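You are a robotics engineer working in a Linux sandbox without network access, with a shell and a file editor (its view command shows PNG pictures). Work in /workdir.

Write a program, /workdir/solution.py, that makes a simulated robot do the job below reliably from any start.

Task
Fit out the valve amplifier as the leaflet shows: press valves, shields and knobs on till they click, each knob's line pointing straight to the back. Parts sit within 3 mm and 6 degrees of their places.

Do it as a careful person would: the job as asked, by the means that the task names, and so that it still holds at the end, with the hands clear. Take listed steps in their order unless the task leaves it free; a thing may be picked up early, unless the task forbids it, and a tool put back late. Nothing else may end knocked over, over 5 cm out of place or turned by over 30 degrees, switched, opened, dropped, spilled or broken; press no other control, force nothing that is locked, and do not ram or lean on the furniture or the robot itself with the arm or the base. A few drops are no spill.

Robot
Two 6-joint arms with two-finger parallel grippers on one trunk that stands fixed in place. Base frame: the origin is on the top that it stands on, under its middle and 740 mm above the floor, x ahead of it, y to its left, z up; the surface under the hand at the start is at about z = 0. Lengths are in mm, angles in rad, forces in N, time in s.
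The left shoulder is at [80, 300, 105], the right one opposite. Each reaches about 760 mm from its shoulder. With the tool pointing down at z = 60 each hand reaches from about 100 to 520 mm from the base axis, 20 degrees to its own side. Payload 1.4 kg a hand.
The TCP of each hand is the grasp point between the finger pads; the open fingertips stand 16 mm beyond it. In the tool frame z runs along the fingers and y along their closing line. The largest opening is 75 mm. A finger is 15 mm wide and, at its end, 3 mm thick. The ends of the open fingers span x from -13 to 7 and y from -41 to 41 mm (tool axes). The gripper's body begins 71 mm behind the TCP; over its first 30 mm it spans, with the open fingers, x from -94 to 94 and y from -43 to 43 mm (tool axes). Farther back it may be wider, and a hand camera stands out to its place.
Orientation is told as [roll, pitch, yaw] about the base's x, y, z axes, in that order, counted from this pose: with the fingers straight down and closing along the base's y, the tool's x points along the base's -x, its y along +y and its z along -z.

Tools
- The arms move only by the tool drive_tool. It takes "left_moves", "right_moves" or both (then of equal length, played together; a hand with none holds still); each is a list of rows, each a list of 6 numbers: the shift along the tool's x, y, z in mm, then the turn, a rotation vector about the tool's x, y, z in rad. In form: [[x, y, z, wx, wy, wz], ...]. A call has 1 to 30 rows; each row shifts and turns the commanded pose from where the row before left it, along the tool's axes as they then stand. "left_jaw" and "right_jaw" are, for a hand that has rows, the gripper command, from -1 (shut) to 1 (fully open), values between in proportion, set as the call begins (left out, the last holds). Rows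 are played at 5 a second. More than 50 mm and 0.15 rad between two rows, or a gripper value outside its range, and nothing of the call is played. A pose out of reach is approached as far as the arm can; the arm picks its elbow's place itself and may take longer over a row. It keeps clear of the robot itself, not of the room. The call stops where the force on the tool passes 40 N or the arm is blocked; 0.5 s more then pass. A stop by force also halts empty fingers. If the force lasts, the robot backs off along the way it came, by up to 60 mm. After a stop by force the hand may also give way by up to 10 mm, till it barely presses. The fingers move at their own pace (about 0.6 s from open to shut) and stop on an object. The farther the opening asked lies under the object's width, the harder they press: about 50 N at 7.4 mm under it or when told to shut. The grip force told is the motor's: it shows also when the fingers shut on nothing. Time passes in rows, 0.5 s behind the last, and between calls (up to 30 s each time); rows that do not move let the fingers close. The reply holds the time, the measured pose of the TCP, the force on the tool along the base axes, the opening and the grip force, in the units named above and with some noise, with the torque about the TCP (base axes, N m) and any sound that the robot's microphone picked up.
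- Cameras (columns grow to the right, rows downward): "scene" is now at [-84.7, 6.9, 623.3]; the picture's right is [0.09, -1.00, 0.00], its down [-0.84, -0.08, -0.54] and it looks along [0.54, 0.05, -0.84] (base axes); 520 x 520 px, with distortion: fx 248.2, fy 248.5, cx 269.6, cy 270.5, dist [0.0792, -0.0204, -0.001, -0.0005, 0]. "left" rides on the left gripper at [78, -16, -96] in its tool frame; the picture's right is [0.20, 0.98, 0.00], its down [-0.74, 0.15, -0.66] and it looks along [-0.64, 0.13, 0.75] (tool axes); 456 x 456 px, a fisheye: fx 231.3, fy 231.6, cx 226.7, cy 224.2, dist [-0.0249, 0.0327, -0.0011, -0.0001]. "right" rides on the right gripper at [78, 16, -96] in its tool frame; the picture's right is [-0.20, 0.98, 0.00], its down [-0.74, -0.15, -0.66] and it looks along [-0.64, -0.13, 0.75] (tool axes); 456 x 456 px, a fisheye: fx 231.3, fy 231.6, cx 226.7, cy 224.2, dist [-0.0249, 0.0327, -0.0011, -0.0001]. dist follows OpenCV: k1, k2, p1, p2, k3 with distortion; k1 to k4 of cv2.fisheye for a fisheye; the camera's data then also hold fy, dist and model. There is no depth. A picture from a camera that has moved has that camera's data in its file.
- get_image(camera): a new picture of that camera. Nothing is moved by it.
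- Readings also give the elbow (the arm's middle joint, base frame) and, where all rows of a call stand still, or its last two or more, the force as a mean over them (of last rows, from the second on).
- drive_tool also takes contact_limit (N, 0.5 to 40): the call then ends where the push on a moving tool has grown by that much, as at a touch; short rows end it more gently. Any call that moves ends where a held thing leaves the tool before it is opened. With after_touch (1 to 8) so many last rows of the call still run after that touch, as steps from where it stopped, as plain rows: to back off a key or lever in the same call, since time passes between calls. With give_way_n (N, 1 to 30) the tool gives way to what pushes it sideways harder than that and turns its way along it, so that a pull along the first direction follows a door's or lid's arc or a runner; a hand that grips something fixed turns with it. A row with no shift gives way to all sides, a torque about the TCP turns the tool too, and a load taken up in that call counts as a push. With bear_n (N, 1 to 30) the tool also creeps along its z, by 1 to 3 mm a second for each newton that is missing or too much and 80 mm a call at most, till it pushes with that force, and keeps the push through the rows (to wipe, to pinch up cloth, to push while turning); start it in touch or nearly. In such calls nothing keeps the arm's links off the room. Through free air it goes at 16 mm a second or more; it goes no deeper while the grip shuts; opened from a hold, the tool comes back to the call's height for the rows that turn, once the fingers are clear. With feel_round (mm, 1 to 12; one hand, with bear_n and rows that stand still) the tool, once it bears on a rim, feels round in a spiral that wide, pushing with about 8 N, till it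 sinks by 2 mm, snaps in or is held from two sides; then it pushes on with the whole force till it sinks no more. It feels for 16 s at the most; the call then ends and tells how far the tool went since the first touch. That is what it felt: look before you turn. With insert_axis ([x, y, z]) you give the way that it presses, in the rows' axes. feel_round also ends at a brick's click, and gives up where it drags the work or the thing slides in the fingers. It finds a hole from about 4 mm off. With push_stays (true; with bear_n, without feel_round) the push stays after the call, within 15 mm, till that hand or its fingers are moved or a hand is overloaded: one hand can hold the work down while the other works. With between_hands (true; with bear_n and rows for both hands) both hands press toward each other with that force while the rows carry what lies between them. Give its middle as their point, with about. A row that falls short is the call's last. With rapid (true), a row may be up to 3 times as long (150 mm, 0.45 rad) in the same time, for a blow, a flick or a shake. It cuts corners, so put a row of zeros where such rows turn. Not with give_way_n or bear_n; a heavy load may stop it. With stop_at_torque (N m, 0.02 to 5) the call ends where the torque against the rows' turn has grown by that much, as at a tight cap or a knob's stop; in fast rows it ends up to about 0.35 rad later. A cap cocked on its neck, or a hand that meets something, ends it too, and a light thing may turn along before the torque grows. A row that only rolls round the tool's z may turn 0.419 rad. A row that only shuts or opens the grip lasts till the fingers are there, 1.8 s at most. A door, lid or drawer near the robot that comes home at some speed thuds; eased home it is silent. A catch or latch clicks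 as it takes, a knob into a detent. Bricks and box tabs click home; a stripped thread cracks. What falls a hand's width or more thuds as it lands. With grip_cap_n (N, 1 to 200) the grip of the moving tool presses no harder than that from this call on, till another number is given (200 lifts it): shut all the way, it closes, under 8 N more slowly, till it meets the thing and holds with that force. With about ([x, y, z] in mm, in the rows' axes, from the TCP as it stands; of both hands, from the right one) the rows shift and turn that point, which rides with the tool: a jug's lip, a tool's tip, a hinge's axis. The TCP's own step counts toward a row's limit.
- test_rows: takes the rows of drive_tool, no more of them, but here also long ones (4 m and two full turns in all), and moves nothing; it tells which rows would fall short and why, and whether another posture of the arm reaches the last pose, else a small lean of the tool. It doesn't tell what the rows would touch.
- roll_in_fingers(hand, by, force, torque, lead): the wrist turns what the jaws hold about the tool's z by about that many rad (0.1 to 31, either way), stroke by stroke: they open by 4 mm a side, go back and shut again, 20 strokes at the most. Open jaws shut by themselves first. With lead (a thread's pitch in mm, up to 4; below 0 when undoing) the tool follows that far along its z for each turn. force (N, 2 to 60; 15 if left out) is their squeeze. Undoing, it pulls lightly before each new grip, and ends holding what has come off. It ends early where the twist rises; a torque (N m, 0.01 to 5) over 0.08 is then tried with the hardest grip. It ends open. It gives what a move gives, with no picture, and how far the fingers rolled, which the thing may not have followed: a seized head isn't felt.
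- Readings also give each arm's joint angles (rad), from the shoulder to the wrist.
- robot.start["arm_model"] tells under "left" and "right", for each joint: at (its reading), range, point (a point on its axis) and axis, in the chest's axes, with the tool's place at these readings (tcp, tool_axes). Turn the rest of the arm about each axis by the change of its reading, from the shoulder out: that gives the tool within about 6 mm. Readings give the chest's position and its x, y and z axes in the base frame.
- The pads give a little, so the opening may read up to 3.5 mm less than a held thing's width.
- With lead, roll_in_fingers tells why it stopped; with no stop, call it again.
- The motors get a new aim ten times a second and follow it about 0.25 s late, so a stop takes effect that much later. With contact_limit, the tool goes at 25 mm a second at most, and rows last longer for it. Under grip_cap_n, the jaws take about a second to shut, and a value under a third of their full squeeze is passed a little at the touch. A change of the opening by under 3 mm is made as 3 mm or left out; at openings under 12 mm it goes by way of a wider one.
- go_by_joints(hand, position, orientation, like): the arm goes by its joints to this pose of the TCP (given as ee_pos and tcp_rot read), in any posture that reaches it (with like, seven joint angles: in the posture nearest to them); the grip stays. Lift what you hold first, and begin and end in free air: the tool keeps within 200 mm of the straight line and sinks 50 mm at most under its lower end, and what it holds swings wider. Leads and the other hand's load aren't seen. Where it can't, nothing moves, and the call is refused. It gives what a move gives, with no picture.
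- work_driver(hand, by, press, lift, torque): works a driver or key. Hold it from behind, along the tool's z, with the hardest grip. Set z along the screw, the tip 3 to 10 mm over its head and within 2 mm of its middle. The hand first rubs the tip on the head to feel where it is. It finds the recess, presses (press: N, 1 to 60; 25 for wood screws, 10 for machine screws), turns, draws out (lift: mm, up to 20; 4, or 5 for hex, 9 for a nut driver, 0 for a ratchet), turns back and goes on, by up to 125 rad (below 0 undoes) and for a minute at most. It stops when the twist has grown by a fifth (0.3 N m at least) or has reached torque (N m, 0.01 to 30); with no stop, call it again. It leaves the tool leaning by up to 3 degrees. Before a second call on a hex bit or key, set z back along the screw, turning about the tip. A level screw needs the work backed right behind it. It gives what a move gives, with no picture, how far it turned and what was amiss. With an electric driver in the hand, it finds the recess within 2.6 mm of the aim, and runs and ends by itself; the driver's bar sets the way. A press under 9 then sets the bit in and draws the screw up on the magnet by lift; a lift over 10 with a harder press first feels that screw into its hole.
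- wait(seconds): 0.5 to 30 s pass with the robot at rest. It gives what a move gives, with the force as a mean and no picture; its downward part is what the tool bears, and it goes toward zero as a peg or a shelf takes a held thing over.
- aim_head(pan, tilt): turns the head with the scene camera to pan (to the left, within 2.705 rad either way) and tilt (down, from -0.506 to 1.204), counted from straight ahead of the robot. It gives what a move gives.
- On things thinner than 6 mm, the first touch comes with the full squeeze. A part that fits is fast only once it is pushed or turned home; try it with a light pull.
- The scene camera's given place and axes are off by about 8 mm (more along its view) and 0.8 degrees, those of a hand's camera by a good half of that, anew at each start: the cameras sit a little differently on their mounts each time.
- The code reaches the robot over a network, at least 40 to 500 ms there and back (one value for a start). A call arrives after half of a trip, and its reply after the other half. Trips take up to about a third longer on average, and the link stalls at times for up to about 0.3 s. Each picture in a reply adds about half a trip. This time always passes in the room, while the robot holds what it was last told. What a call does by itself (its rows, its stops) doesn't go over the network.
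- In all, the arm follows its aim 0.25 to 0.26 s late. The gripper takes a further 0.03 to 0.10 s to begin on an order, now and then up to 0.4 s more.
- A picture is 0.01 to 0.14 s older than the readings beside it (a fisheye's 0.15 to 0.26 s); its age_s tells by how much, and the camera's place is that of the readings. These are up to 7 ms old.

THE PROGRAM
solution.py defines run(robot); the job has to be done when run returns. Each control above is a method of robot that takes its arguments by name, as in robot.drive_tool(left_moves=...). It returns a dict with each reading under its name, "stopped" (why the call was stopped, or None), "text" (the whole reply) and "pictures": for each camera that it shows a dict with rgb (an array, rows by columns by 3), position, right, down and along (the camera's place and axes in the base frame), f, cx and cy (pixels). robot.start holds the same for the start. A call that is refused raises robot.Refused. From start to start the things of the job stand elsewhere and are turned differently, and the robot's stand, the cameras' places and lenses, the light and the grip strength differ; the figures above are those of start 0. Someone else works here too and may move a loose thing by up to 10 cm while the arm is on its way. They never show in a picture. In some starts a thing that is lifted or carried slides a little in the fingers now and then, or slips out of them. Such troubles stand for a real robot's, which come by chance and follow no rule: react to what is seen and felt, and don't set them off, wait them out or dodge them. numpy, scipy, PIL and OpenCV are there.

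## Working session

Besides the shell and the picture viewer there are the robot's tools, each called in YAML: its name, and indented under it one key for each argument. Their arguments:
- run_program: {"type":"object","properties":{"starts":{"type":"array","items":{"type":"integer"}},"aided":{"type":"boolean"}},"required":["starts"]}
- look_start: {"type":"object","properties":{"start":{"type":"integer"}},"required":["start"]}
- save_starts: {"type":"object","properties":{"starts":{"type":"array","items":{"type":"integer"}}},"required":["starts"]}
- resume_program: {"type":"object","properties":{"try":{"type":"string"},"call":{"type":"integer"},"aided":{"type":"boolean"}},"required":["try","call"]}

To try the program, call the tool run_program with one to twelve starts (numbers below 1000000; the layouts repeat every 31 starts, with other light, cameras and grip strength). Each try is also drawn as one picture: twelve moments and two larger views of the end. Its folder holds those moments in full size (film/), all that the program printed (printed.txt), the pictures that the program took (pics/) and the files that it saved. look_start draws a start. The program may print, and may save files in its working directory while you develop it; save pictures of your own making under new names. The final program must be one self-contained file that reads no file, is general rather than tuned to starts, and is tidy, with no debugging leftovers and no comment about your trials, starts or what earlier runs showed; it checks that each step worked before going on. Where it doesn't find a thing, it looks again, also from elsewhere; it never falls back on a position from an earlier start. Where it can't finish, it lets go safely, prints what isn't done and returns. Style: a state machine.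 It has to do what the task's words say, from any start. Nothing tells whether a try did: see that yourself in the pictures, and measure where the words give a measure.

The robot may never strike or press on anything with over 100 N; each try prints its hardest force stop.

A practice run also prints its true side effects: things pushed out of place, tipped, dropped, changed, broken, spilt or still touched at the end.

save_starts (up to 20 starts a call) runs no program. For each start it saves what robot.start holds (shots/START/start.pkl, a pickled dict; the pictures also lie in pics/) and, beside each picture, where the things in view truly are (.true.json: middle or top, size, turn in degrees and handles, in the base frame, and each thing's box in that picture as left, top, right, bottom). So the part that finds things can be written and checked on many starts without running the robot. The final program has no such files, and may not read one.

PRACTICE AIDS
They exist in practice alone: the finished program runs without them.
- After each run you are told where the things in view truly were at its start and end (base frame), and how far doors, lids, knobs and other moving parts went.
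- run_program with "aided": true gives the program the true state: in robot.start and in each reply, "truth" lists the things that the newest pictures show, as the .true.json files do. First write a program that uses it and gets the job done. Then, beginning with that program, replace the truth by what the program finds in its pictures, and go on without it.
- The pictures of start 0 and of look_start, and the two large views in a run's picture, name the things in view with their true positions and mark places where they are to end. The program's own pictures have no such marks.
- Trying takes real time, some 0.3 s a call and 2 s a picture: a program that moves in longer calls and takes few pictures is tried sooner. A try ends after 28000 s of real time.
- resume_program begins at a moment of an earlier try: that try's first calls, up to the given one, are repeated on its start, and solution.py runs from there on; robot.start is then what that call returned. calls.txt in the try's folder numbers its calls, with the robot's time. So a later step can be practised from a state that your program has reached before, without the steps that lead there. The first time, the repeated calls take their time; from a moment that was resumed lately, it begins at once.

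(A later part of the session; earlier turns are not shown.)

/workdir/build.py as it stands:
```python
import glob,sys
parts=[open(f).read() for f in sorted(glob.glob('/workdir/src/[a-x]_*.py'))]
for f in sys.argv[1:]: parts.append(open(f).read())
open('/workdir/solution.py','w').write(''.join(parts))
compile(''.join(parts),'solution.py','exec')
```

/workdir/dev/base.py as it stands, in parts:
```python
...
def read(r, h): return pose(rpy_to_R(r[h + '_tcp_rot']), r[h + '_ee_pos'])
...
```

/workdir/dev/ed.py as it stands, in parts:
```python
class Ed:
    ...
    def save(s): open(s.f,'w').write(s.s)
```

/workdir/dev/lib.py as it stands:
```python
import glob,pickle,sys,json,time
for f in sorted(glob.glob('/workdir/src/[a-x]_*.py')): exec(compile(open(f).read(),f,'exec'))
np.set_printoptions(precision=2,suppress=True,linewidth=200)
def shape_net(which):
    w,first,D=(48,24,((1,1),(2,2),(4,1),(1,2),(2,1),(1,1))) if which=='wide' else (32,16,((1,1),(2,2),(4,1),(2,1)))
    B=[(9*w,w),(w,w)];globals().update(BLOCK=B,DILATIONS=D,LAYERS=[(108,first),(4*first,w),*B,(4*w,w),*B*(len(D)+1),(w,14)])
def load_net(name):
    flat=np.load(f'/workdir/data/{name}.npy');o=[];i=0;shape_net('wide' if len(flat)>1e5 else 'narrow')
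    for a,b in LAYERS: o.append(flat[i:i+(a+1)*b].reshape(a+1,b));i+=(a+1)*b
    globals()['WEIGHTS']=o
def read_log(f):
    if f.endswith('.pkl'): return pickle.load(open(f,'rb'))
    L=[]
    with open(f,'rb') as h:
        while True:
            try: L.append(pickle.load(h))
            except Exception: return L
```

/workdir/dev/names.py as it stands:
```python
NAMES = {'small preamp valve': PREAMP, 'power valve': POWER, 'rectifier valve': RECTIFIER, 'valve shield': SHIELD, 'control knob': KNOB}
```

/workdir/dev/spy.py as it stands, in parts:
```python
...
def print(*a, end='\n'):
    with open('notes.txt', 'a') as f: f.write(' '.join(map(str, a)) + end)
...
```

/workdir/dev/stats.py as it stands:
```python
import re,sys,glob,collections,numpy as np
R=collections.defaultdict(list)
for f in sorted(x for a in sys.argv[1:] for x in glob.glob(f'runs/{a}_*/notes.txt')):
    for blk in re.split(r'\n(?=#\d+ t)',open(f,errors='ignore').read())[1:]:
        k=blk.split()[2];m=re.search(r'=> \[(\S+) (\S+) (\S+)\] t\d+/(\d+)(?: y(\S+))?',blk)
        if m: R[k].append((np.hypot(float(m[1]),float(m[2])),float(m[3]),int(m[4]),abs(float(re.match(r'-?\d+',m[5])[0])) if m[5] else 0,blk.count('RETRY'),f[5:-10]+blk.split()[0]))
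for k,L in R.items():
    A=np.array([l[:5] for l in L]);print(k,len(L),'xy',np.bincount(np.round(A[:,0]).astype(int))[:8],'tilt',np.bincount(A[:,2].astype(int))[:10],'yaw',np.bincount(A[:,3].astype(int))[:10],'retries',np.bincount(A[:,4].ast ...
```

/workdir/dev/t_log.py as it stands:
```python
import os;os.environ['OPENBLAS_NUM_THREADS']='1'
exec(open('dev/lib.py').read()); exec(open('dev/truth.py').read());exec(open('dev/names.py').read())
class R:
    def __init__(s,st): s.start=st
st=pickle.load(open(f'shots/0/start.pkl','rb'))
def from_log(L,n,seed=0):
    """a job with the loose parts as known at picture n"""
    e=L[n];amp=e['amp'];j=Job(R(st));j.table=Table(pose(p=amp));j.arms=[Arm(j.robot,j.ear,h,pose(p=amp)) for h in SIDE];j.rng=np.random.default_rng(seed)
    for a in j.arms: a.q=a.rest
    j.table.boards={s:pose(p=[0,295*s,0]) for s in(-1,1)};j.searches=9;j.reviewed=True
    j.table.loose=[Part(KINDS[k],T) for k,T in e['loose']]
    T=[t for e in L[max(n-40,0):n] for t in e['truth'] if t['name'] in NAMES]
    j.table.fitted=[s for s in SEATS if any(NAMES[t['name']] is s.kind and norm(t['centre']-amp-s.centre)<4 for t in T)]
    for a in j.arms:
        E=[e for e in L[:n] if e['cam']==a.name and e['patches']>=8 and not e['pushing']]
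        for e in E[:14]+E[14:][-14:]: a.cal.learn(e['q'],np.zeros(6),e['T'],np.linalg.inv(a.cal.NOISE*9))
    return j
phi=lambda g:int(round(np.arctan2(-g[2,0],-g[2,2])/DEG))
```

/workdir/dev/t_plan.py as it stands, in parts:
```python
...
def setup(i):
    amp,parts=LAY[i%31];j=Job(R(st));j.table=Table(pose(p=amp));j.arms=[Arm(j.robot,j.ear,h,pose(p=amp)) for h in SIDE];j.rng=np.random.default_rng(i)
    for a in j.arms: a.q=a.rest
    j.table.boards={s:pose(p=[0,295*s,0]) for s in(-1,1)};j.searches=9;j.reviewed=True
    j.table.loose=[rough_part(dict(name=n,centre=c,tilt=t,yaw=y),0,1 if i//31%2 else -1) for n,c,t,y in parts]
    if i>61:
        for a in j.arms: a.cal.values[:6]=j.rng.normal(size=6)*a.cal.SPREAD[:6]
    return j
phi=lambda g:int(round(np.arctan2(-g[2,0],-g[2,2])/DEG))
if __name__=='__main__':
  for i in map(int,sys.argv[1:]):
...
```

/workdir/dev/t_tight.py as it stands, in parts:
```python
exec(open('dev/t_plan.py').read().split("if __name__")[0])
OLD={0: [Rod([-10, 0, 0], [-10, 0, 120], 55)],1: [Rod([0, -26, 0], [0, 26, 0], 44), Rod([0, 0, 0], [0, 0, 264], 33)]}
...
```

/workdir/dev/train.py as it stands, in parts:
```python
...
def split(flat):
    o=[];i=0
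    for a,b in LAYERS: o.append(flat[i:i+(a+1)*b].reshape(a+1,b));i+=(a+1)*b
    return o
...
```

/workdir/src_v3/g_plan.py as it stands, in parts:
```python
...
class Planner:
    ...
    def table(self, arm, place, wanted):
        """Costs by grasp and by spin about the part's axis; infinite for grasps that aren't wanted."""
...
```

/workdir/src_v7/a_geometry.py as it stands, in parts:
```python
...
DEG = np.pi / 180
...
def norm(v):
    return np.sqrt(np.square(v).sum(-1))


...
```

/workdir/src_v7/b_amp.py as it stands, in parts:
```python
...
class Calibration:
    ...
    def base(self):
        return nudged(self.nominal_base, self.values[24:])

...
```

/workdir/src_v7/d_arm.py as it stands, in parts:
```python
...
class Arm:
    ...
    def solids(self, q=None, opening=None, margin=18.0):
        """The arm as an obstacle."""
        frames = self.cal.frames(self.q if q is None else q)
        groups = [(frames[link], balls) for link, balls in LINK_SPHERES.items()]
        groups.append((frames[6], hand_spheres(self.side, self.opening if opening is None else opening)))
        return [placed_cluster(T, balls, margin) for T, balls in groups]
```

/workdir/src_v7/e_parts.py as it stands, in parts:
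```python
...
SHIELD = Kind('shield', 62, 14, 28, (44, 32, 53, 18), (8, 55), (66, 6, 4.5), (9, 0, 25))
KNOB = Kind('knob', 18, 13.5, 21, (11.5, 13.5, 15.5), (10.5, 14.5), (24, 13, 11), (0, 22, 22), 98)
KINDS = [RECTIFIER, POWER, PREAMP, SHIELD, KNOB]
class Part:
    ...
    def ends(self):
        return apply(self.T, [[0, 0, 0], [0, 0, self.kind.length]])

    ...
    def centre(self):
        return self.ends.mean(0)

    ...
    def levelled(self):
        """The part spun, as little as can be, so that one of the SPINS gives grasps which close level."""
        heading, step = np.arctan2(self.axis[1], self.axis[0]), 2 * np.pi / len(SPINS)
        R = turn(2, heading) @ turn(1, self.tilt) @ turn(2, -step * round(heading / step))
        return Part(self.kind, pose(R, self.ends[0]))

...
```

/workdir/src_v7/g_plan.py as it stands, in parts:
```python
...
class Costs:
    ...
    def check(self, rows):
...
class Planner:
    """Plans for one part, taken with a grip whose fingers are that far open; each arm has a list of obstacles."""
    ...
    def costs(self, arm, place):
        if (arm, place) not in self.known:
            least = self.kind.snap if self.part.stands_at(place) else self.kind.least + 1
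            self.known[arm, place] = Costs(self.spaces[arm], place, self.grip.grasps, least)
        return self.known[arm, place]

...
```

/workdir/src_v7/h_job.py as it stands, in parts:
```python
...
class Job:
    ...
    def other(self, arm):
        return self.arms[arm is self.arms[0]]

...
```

```bash
cd /workdir && cat src/f_table.py; sed -n 1,140p src/a_geometry.py
```

```text
# ---------------------------------------------------------------- what is on the table

BOARD, BOARD_HALF = 9.0, np.array([80, 95])
COLLARS = [(np.array([x, y, BOARD]), radius) for x, radius in ((42, 15), (-28, 11)) for y in (-62, 0, 62)]
TILES = level_grid((-165, -440), (165, 440), 110, 0.0).reshape(-1, 3)
# Where parts that haven't been found yet may be.
UNSEEN = [block([-200, -480, 0], [200, 450, 64]), block([-85, 195, 0], [85, 395, 100]), block([-97, -171, 0], [96, 171, 95])]


def locate_board(views, side):
    """The pose of the wooden board on one side of the amplifier, or None."""
    def outline(x, y):
        outside = np.maximum(np.abs(x) - BOARD_HALF[0], np.abs(y) - BOARD_HALF[1])
        return np.sign(-outside) * (np.abs(outside) < 10)

    grid, total, weights = level_grid((-150, 295 * side - 160), (150, 295 * side + 160), 2.0, BOARD), 0, 1e-9
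    for view in views:
        pixels = view.project(grid)
        r, g, b = np.moveaxis(np.log(sample(view.rgb, pixels) + np.float32(4)), -1, 0)
        weight = view.inside(pixels) * (g > view.level - 0.6) * (r - g < 0.65) * unit(view.eye - grid)[..., 2] ** 8
        total, weights = total + weight * (r - g), weights + weight
    score, T = best_outline(total / weights, grid, outline, BOARD_HALF + 26, np.arange(-12, 12.1, 1))
    return T if score > 0.15 else None


def crossings(kind, finds):
    """Parts of a kind where the finds of two views cross, those that most views agree on first."""
    shares, _, views, rays = zip(*[find for find in finds if find.kind is kind])
    eyes, rays = np.array([view.eye for view in views])[:, None], np.array(rays)
    i, j = np.nonzero(np.triu(norm(eyes - eyes[:, 0]) > 30))
    normal = np.cross(rays[i], rays[j])
    p, q = (eyes[a] + rays[a] * ((np.cross(eyes[j] - eyes[i], rays[b]) * normal).sum(-1) / (norm(normal) ** 2 + 1e-9))[..., None]
            for a, b in ((i, j), (j, i)))
    ends = (p + q) / 2
    ends = ends[(norm(p - q).max(1) < 7) & (np.abs(norm(ends[:, 1] - ends[:, 0]) - kind.length) < 5 + 0.15 * kind.length)
                & (ends[..., 2].min(1) > -12) & (ends[..., 2].min(1) < DECK + 60)]
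    agreement = np.reshape([norm(np.cross(pair - eyes, rays)).max(1) < 6 for pair in ends], (-1, len(rays))) * shares
    votes = sum(agreement[:, [other is view for other in views]].max(1) for view in set(views))
    return [Part(kind, np.eye(4)).placed((foot + top) / 2, unit(top - foot)) for foot, top in ends[np.argsort(-votes)]]


class Table:
    """What is known of the things round the amplifier."""

    def __init__(self, world):
        self.fixed = AMPLIFIER + LEADS + [LEAFLET, Rod(*apply(inv(world), [[-15, 0, 0], [-85, 0, 620]]), 70)]
        self.boards, self.loose, self.fitted, self.mistaken = {}, [], [], []

    def things(self, but=None):
        collars = [Rod(*apply(self.boards[1], [at, at + 12 * EZ]), radius) for at, radius in COLLARS if 1 in self.boards]
        return self.fixed + collars + [part.solid() for part in self.loose + self.fitted if part is not but]

    def solids(self, but=None):
        return self.things(but) + [Box(T @ pose(p=BOARD / 2 * EZ), [*BOARD_HALF, BOARD / 2]) for T in self.boards.values()]

    def ground(self, point):
        if (np.abs(point[:2]) < [96, 171]).all():
            return DECK
        return BOARD * any((np.abs(apply(inv(T), point)[:2]) < BOARD_HALF).all() for T in self.boards.values())

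    def has_room_for(self, place, things):
        """Whether a place is on one level, and well clear of the things."""
        ends, radius = place.ends, place.kind.radius
        rim = (ends[:, None] + (radius + 14) * SPINS[::9, :3, 0]).reshape(-1, 3)
        return (np.abs(ends[:, :2]) < [190, 385]).all() and gaps(ends * [1, 1, 0] + 50 * EZ, 0, things, 60).min() > 36 and \
            all(thing.distance(ends).min() > radius + 20 for thing in things) and len(set(map(self.ground, rim))) == 1

    def lacking(self, *kinds):
        return sum(seat.kind in kinds for seat in SEATS) - sum(part.kind in kinds for part in self.loose + self.fitted)

    def plain_views(self, part, views):
        """Those of the views that should show a part well."""
        solids = [solid for solid in self.solids(part) if solid.distance(part.centre) > 0]
        return [view for view in views if shows(view, part.centre, 270) and view.inside(view.project(part.ends), 20).all() and
                unhidden(view.eye, part.balls()[1::2, :3], solids + [view.hand]).all()]

    def settled(self, part, views):
        """The part as the views show it, and their support; one that nearly rests on an end or on its side does just so."""
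        part, support = refined(part, views, (25, 25, 25, 10, 10, 10), 4)
        kind, floor = part.kind, self.ground(part.centre)
        for tilt, within in ((0, 7), (kind.lying, 4.6), (np.pi, 7)):
            axis = unit(part.axis * [1, 1, 0]) * np.sin(tilt) + EZ * np.cos(tilt)
            height = floor + max(kind.length / 2 * abs(axis[2]), kind.radius * np.sin(tilt) + kind.length / 2 * axis[2])
            if abs(part.tilt - tilt) < (13 if kind is KNOB else within) * DEG and floor < DECK and abs(part.centre[2] - height) < 6:
                return refined(part.placed([*part.centre[:2], height], axis), views, (0.05, 0.05, 10, 5, 5, 0.05), 1)
        return part, support

    def any_way_up(self, part, views):
        """Like settled, but a part that isn't upright is also tried end for end, and a doubtful knob in all its ways to rest.

        Also tells by how much support the best way beats any that is unlike it."""
        ways = [self.settled(part, views)]
        part, support = ways[0]
        if part.tilt > 40 * DEG:
            ways.append(self.settled(part.flipped(), views))
        if part.kind is KNOB and (part.tilt > 1 * DEG or support.sum() < 0.5 * len(support)):
            guesses = [part.placed(part.centre, axis) for axis in (-EZ, *SPINS[::6, :3, 0])]
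            likeliest = max(guesses, key=lambda guess: refined(guess, views[:4], (25, 25, 25, 5, 5, 5), 1)[1].sum())
            ways += [self.settled(guess, views) for guess in (part.placed(part.centre, EZ), likeliest)]
        part, support = max(ways, key=lambda way: way[1].sum())
        return part, support, support.sum() - max([0] + [s.sum() for other, s in ways if other.axis @ part.axis < 0.7])

    def finds_in(self, view):
        """What looks like a part in a view, each thing once."""
        finds, kept = [], []
        for target in [tile + (self.ground(tile) + 25) * EZ for tile in TILES]:
            if shows(view, target, 310):
                for up in frame_along(unit(target - view.eye), EZ) @ turn(2, np.arange(0, 360, 40) * DEG) @ EX:
                    finds += Cut(view, target, up, (192, 192)).finds()
        for find in sorted(finds, key=lambda find: -find.share):
            if all(norm(find.rays - other.rays).max() > 0.03 for other in kept if other.kind is find.kind):
                kept.append(find)
        return kept[:40]

    def find_parts(self, finds, views, lenient=False):
        """Adds those of the parts that are still lacking which several of the views agree on."""
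        found = []
        for kind in [kind for kind in KINDS if self.lacking(kind) and any(find.kind is kind for find in finds)]:
            known = self.loose + self.fitted + ([] if lenient else self.mistaken)
            tried = [part.centre for part in known if part.kind is kind]
            enough = len(tried) + self.lacking(kind) + 3
            for guess in crossings(kind, finds):
                if len(tried) < enough and all(norm(guess.centre - centre) > 1.2 * kind.radius for centre in tried):
                    tried.append(guess.centre)
                    near = sorted((v for v in views if shows(v, guess.centre)), key=lambda v: norm(v.eye - guess.centre))[:6]
                    part, support, _ = self.any_way_up(guess, near)
                    if np.sort(support)[:-1].sum() > (0.3 if lenient else 0.6) and -5 < part.centre[2] - self.ground(part.centre) < 65:
                        found.append((support.sum() / (len(support) + 3), part))
        for _, part in sorted(found, key=lambda pair: -pair[0]):
            if self.lacking(part.kind) and all(other.solid().distance(part.centre) > 3 for other in self.loose + self.fitted
                                               if (other.kind, part.kind) != (PREAMP, SHIELD)):
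                self.loose.append(part)
import base64
import copy
import re
import zlib
from collections import deque, namedtuple
from contextlib import suppress
from itertools import chain, islice

import cv2
import numpy as np
from scipy.optimize import least_squares
from scipy.spatial.transform import Rotation

DEG = np.pi / 180
EX, EY, EZ = np.eye(3)


# ---------------------------------------------------------------- geometry

def rot(v):
    return cv2.Rodrigues(np.asarray(v, float))[0]


def rotvec(R):
    return Rotation.from_matrix(R).as_rotvec()


def pose(R=np.eye(3), p=(0, 0, 0)):
    R, p = np.asarray(R, float), np.asarray(p, float)
    T = np.zeros(np.broadcast_shapes(R.shape[:-2], p.shape[:-1]) + (4, 4))
    T[..., :3, :3], T[..., :3, 3], T[..., 3, 3] = R, p, 1
    return T


def inv(T):
    R = np.swapaxes(T[..., :3, :3], -1, -2)
    return pose(R, -(R @ T[..., :3, 3:])[..., 0])


def apply(T, X):
    return np.asarray(X, float) @ np.swapaxes(T[..., :3, :3], -1, -2) + T[..., None, :3, 3] \
        if T.ndim > 2 else np.asarray(X, float) @ T[:3, :3].T + T[:3, 3]


def moved(T, shift):
    return pose(T[..., :3, :3], T[..., :3, 3] + shift)


def nudged(T, x):
    """T turned by the rotation vector x[:3] and shifted by x[3:], in its own axes."""
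    return T @ pose(rot(x[:3]), x[3:])


def norm(v):
    return np.sqrt(np.square(v).sum(-1))


def unit(v):
    v = np.asarray(v, float)
    return v / (norm(v)[..., None] + 1e-12)


def wrap(angle):
    return (angle + np.pi) % (2 * np.pi) - np.pi


def turn(axis, angle):
    """Rotations about a coordinate axis (0, 1 or 2) for an array of angles."""
    c, s = np.cos(angle), np.sin(angle)
    i, j = (axis + 1) % 3, (axis + 2) % 3
    R = np.zeros(np.shape(angle) + (3, 3))
    R[..., axis, axis], R[..., i, i], R[..., j, j], R[..., i, j], R[..., j, i] = 1, c, c, -s, s
    return R


def frame_along(axis, hint=(0.8, 0.6, 0)):
    """Rotations that take z to the given axes, and x as near to the hint as can be."""
    y = unit(np.cross(axis, hint))
    return np.stack([np.cross(y, axis), y, axis], -1)


def swing(a, b):
    """The least rotation that takes the direction a to b."""
    normal = np.cross(a, b)
    return rot(unit(normal) * np.arctan2(norm(normal), a @ b))


# ---------------------------------------------------------------- kinematics
# Joints: azimuth, shoulder, elbow, wrist pitch, wrist yaw, roll; the frame sits under the arm's base axis.

SIDE = {'left': 1.0, 'right': -1.0}
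DOWN = np.diag([-1.0, 1.0, -1.0])
JOINT_AXIS = (2, 1, 1, 1, 2, 0)
JOINT_AT = np.array([[0, 0, 0], [20, 0, 105], [0, 0, 264], [245, 0, 60], [74, 0, 0], [0, 0, 0]], float)
JOINT_LOW = np.array([-2.3, -1.535, -0.95, -1.535, -1.3, -2.059])
JOINT_HIGH = np.array([2.3, 2.059, 1.483, 1.535, 1.3, 2.059])
FLANGE = pose([[0, 0, 1], [0, 1, 0], [-1, 0, 0]], [166.3, 0, -44])
LINK_MASSES = [(1, (0, 0, 189), 1.4), (2, (177, 0, 43), 0.9), (3, (74, 0, 0), 0.45), (4, (35, 0, 0), 0.35),
               (5, (76, 0, -4), 0.6)]


def links(q):
    """Frames of the six links and of the tool, for joint angles (..., 6)."""
    T, frames = np.eye(4), []
    for i in range(6):
        T = T @ pose(turn(JOINT_AXIS[i], q[..., i]), JOINT_AT[i])
        frames.append(T)
    return np.stack(frames + [T @ FLANGE], -3)


def joint_axes(frames):
    return np.stack([frames[..., i, :3, JOINT_AXIS[i]] for i in range(6)], -2)


def jacobian(frames, point):
    """Rows 0 to 2: how the joints move a point that rides on the tool; rows 3 to 5: how they turn it."""
    axes = joint_axes(frames)
    return np.swapaxes(np.concatenate([np.cross(axes, point[..., None, :] - frames[..., :6, :3, 3]), axes], -1), -1, -2)


def gravity_torque(frames):
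    axes, torque = joint_axes(frames), 0
    for link, at, mass in LINK_MASSES:
        lever = (frames[..., link, :3, :] @ [*at, 1])[..., None, :] - frames[..., :6, :3, 3]
        torque = torque + (np.arange(6) <= link) * (axes * np.cross(lever, -9.81e-3 * mass * EZ)).sum(-1)
    return torque


def solve_joints(T):
    """Joint angles for tool poses (..., 4, 4); where a pose is out of reach, the elbow is out of range."""
    upper, fore, bend = 264.0, np.hypot(245, 60), np.arctan2(60, 245)
    x, z = T[..., :3, 0], T[..., :3, 2]
    wrist = T[..., :3, 3] - 166.3 * z - 44.0 * x - 105 * EZ
    azimuth = np.arctan2(wrist[..., 1], wrist[..., 0])
    axes = turn(2, azimuth)
    out, side = axes[..., 0], axes[..., 1]
    yaw = np.arcsin(np.clip((z * side).sum(-1), -1, 1))
    pitch = np.arctan2(-z[..., 2], (z * out).sum(-1))
    normal = out * np.sin(pitch)[..., None] + EZ * np.cos(pitch)[..., None]
    roll = np.arctan2((x * np.cross(normal, z)).sum(-1), -(x * normal).sum(-1))
```

```bash
cd /workdir && cat > dev/t_cals.py <<'EOF'
exec(open('dev/t_log.py').read())
out=[]
for f in sorted(glob.glob('data/02[2456]_*.log')+glob.glob('data/03*_*.log')):
    L=read_log(f)
    if len(L)<100: continue
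    j=from_log(L,len(L)-1)
    out.append([a.cal.values.copy() for a in j.arms])
out=np.array(out);np.save('data/cals.npy',out);print(out.shape)
for k in range(2):
    print((out[:,k,:6].mean(0)/DEG),(out[:,k,:6].std(0)/DEG),out[:,k,24:].mean(0),out[:,k,24:].std(0))
EOF
time python3 dev/t_cals.py
```

```text
(72, 2, 30)
[ 0.01  0.11  0.08  0.63 -0.61 -0.65] [0.03 0.29 0.3  2.42 1.45 1.66] [ 0.   -0.01  0.    4.73  2.14 -0.38] [ 0.    0.01  0.01 10.06  2.07  1.61]
[ 0.01  0.2  -0.22 -0.34 -0.49  0.41] [0.03 0.33 0.35 2.34 1.42 2.12] [-0.   -0.01  0.   -0.28 -0.16 -0.8 ] [ 0.    0.01  0.01 10.16  2.25  1.49]
real	1m33.419s
user	1m29.836s
sys	0m1.835s
```

```bash
cd /workdir && cat > dev/t_none.py <<'EOF'
exec(open('dev/t_plan.py').read().split("if __name__")[0])
CALS=np.load('data/cals.npy')
def job(lay,c,flip=0):
    j=setup(lay+31*flip)
    for a,v in zip(j.arms,CALS[c]): a.cal.values=v.copy()
    return j
def first_stage(j,part):
    if part.kind is not KNOB: part.T=part.levelled().T
    j.table.loose=[p for p in j.table.loose if KINDS.index(p.kind)>KINDS.index(part.kind) or p is part]
    obstacles={arm: j.table.solids(part)+j.other(arm).solids(j.other(arm).rest,75) for arm in j.arms}
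    k=part.kind
    for n,(grip,play) in enumerate(((k.across,13),(k.across,7),(k.tight,8),(k.by_ends,13))):
        if grip is None: continue
        pl=Planner(j.table,obstacles,part,grip,grip.width+play,j.rng)
        for a in sorted(j.arms,key=lambda a:norm(a.cal.base[:3,3]-part.centre)):
            c=pl.costs(a,part)
            for rows in np.array_split(np.arange(len(c.values)),6):
                c.check(rows)
                if (c.values[rows]<np.inf).any(): return str(n)
    return 'X'
if __name__=='__main__':
  for lay in map(int,sys.argv[2:]):
    j=job(lay,0)
    for i,p in enumerate(j.table.loose):
        d=min(norm((p.centre-a.cal.nominal_base[:3,3])[:2]) for a in j.arms)
        if d<135 or (p.tilt>.3 and (abs(p.centre[1])<205 or p.ends[:,2].min()<15 and p.kind is SHIELD)):
            r=''
            for c in range(0,72,int(sys.argv[1])):
                jj=job(lay,c,c//int(sys.argv[1])%2);r+=first_stage(jj,jj.table.loose[i])
            print(lay,p.kind.name,p.centre.round(),f'd{d:.0f} t{p.tilt/DEG:.0f}',r,flush=True)
EOF
(python3 dev/t_none.py 3 $(seq 0 2 30) > /tmp/n0.txt 2>&1 &) ; timeout 560 python3 dev/t_none.py 3 $(seq 1 2 30) > /tmp/n1.txt 2>&1; sleep 5; cat /tmp/n0.txt /tmp/n1.txt | sort -n
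```

```text
0 knob [-104. -330.   12.] d123 t98 000000000000000000000000
1 knob [-117. -331.    9.] d110 t0 000000000000000000000000
1 shield [ 139. -380.   14.] d365 t90 000000000000000000000000
2 preamp valve [-62. 357.  19.] d121 t91 000000000000000000000000
2 shield [  59. -188.   14.] d234 t90 333333333333333333333333
3 shield [  84. -378.   22.] d310 t106 000000000000000000000000
4 shield [ 155. -301.   14.] d383 t90 000000000000000000000000
5 preamp valve [-138.  306.   10.] d97 t91 000000000000000000000000
5 shield [  88. -250.   22.] d313 t75 000000000000000000000000
6 shield [-163. -470.   14.] d229 t90 000000000000000000000000
7 preamp valve [-134.  383.   10.] d97 t89 000000000000000000000000
7 shield [ 113. -207.   14.] d341 t90 000000000000000000000000
8 knob [-130. -339.    9.] d130 t0 000000000000000000000000
8 preamp valve [-128.  366.   10.] d98 t91 000000000000000000000000
8 preamp valve [-95. 342.  15.] d130 t77 000000000000000000000000
8 shield [  92. -268.   21.] d318 t103 000000000000000000000000
9 preamp valve [-92. 351.  16.] d96 t110 000X0X0X0000000X000X0X00
9 shield [  88. -302.   21.] d282 t76 000000000000000000000000
10 knob [-116. -322.    9.] d131 t0 000000000000000000000000
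10 preamp valve [-154.  352.   10.] d71 t91 102111212011111120111111
10 shield [  89. -348.   21.] d329 t104 000000000000000000000000
11 knob [-106. -361.    9.] d120 t0 000000000000000000000000
11 shield [  88. -360.   21.] d313 t76 000000000000000000000000
12 knob [-119. -333.    9.] d107 t0 000000000000000000000000
12 preamp valve [-135.  274.   10.] d93 t91 000000000000000000000000
12 shield [  72. -202.   23.] d332 t90 000000000000000000000000
13 knob [-112. -316.    9.] d118 t0 000000000000000000000000
13 preamp valve [-146.  348.   10.] d126 t91 000000000000000000000000
15 preamp valve [-125.  358.   10.] d116 t91 000000000000000000000000
15 shield [ 127. -364.   14.] d358 t90 000000000000000000000000
16 shield [  90. -194.   18.] d332 t99 000000000000000000000000
17 knob [-154. -319.    9.] d99 t0 000000000000000000000000
17 preamp valve [-122.  381.   10.] d108 t89 000000000000000000000000
17 preamp valve [-129.  271.   10.] d124 t91 000000020000000200020000
18 shield [ 106. -189.   14.] d337 t90 000000000000000000000000
19 knob [-117. -325.    9.] d131 t0 000000000000000000000000
19 shield [ -58. -405.   14.] d228 t90 000000000000000000000000
20 knob [-107. -362.    9.] d119 t0 000000000000000000000000
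21 knob [-107. -336.    9.] d119 t0 000000000000000000000000
23 preamp valve [-137.  250.   10.] d133 t91 000000000000000000000000
23 shield [ -82. -407.   14.] d212 t90 000000000000000000000000
25 knob [-112. -319.    9.] d117 t0 000000000000000000000000
25 shield [-109. -394.   14.] d124 t90 000000000000000000000000
26 preamp valve [-105.  384.   10.] d72 t91 010000210000000100000100
26 shield [ 196. -237.   14.] d373 t90 000000000000000000000000
28 shield [ 165. -354.   14.] d390 t90 000000000000000000000000
29 knob [-125. -323.    9.] d124 t0 000000000000000000000000
29 preamp valve [-130.  297.   10.] d109 t89 001000200000000000000000
29 shield [  94. -345.   20.] d333 t78 000000000000000000000000
```

```bash
cd /workdir && python3 build.py dev/names.py dev/spy.py && cat dev/sum.sh
```

```text
r=$1
for d in runs/${r}_start*; do echo $d $(tail -2 $d/notes.txt | cut -c1-100); done
cat runs/${r}_start*/notes.txt | grep -o 'Setback in .*' | sed 's/[0-9]\+/N/g' | cut -c1-110 | sort | uniq -c | sort -rn
cat runs/${r}_start*/notes.txt | grep -o 'A [a-z ]* is not .*\|A knob.s line.*\|HEARD([a-z ]*' | cut -c1-50 | sort | uniq -c; python3 dev/stats.py $r
for d in runs/${r}_start*; do grep -v '^  !!' $d/notes.txt | grep -v '^$' | grep -B1 'Setback\|SEARCH\|LEFT.*LEFT\|is not\|does not point' | sed -e 's/=> \[[^]]*\] t[0-9/]*//' -e "s/^/${d##*start} /" | grep -v ' --$' | cut -c1-${W:-330} ; done
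```

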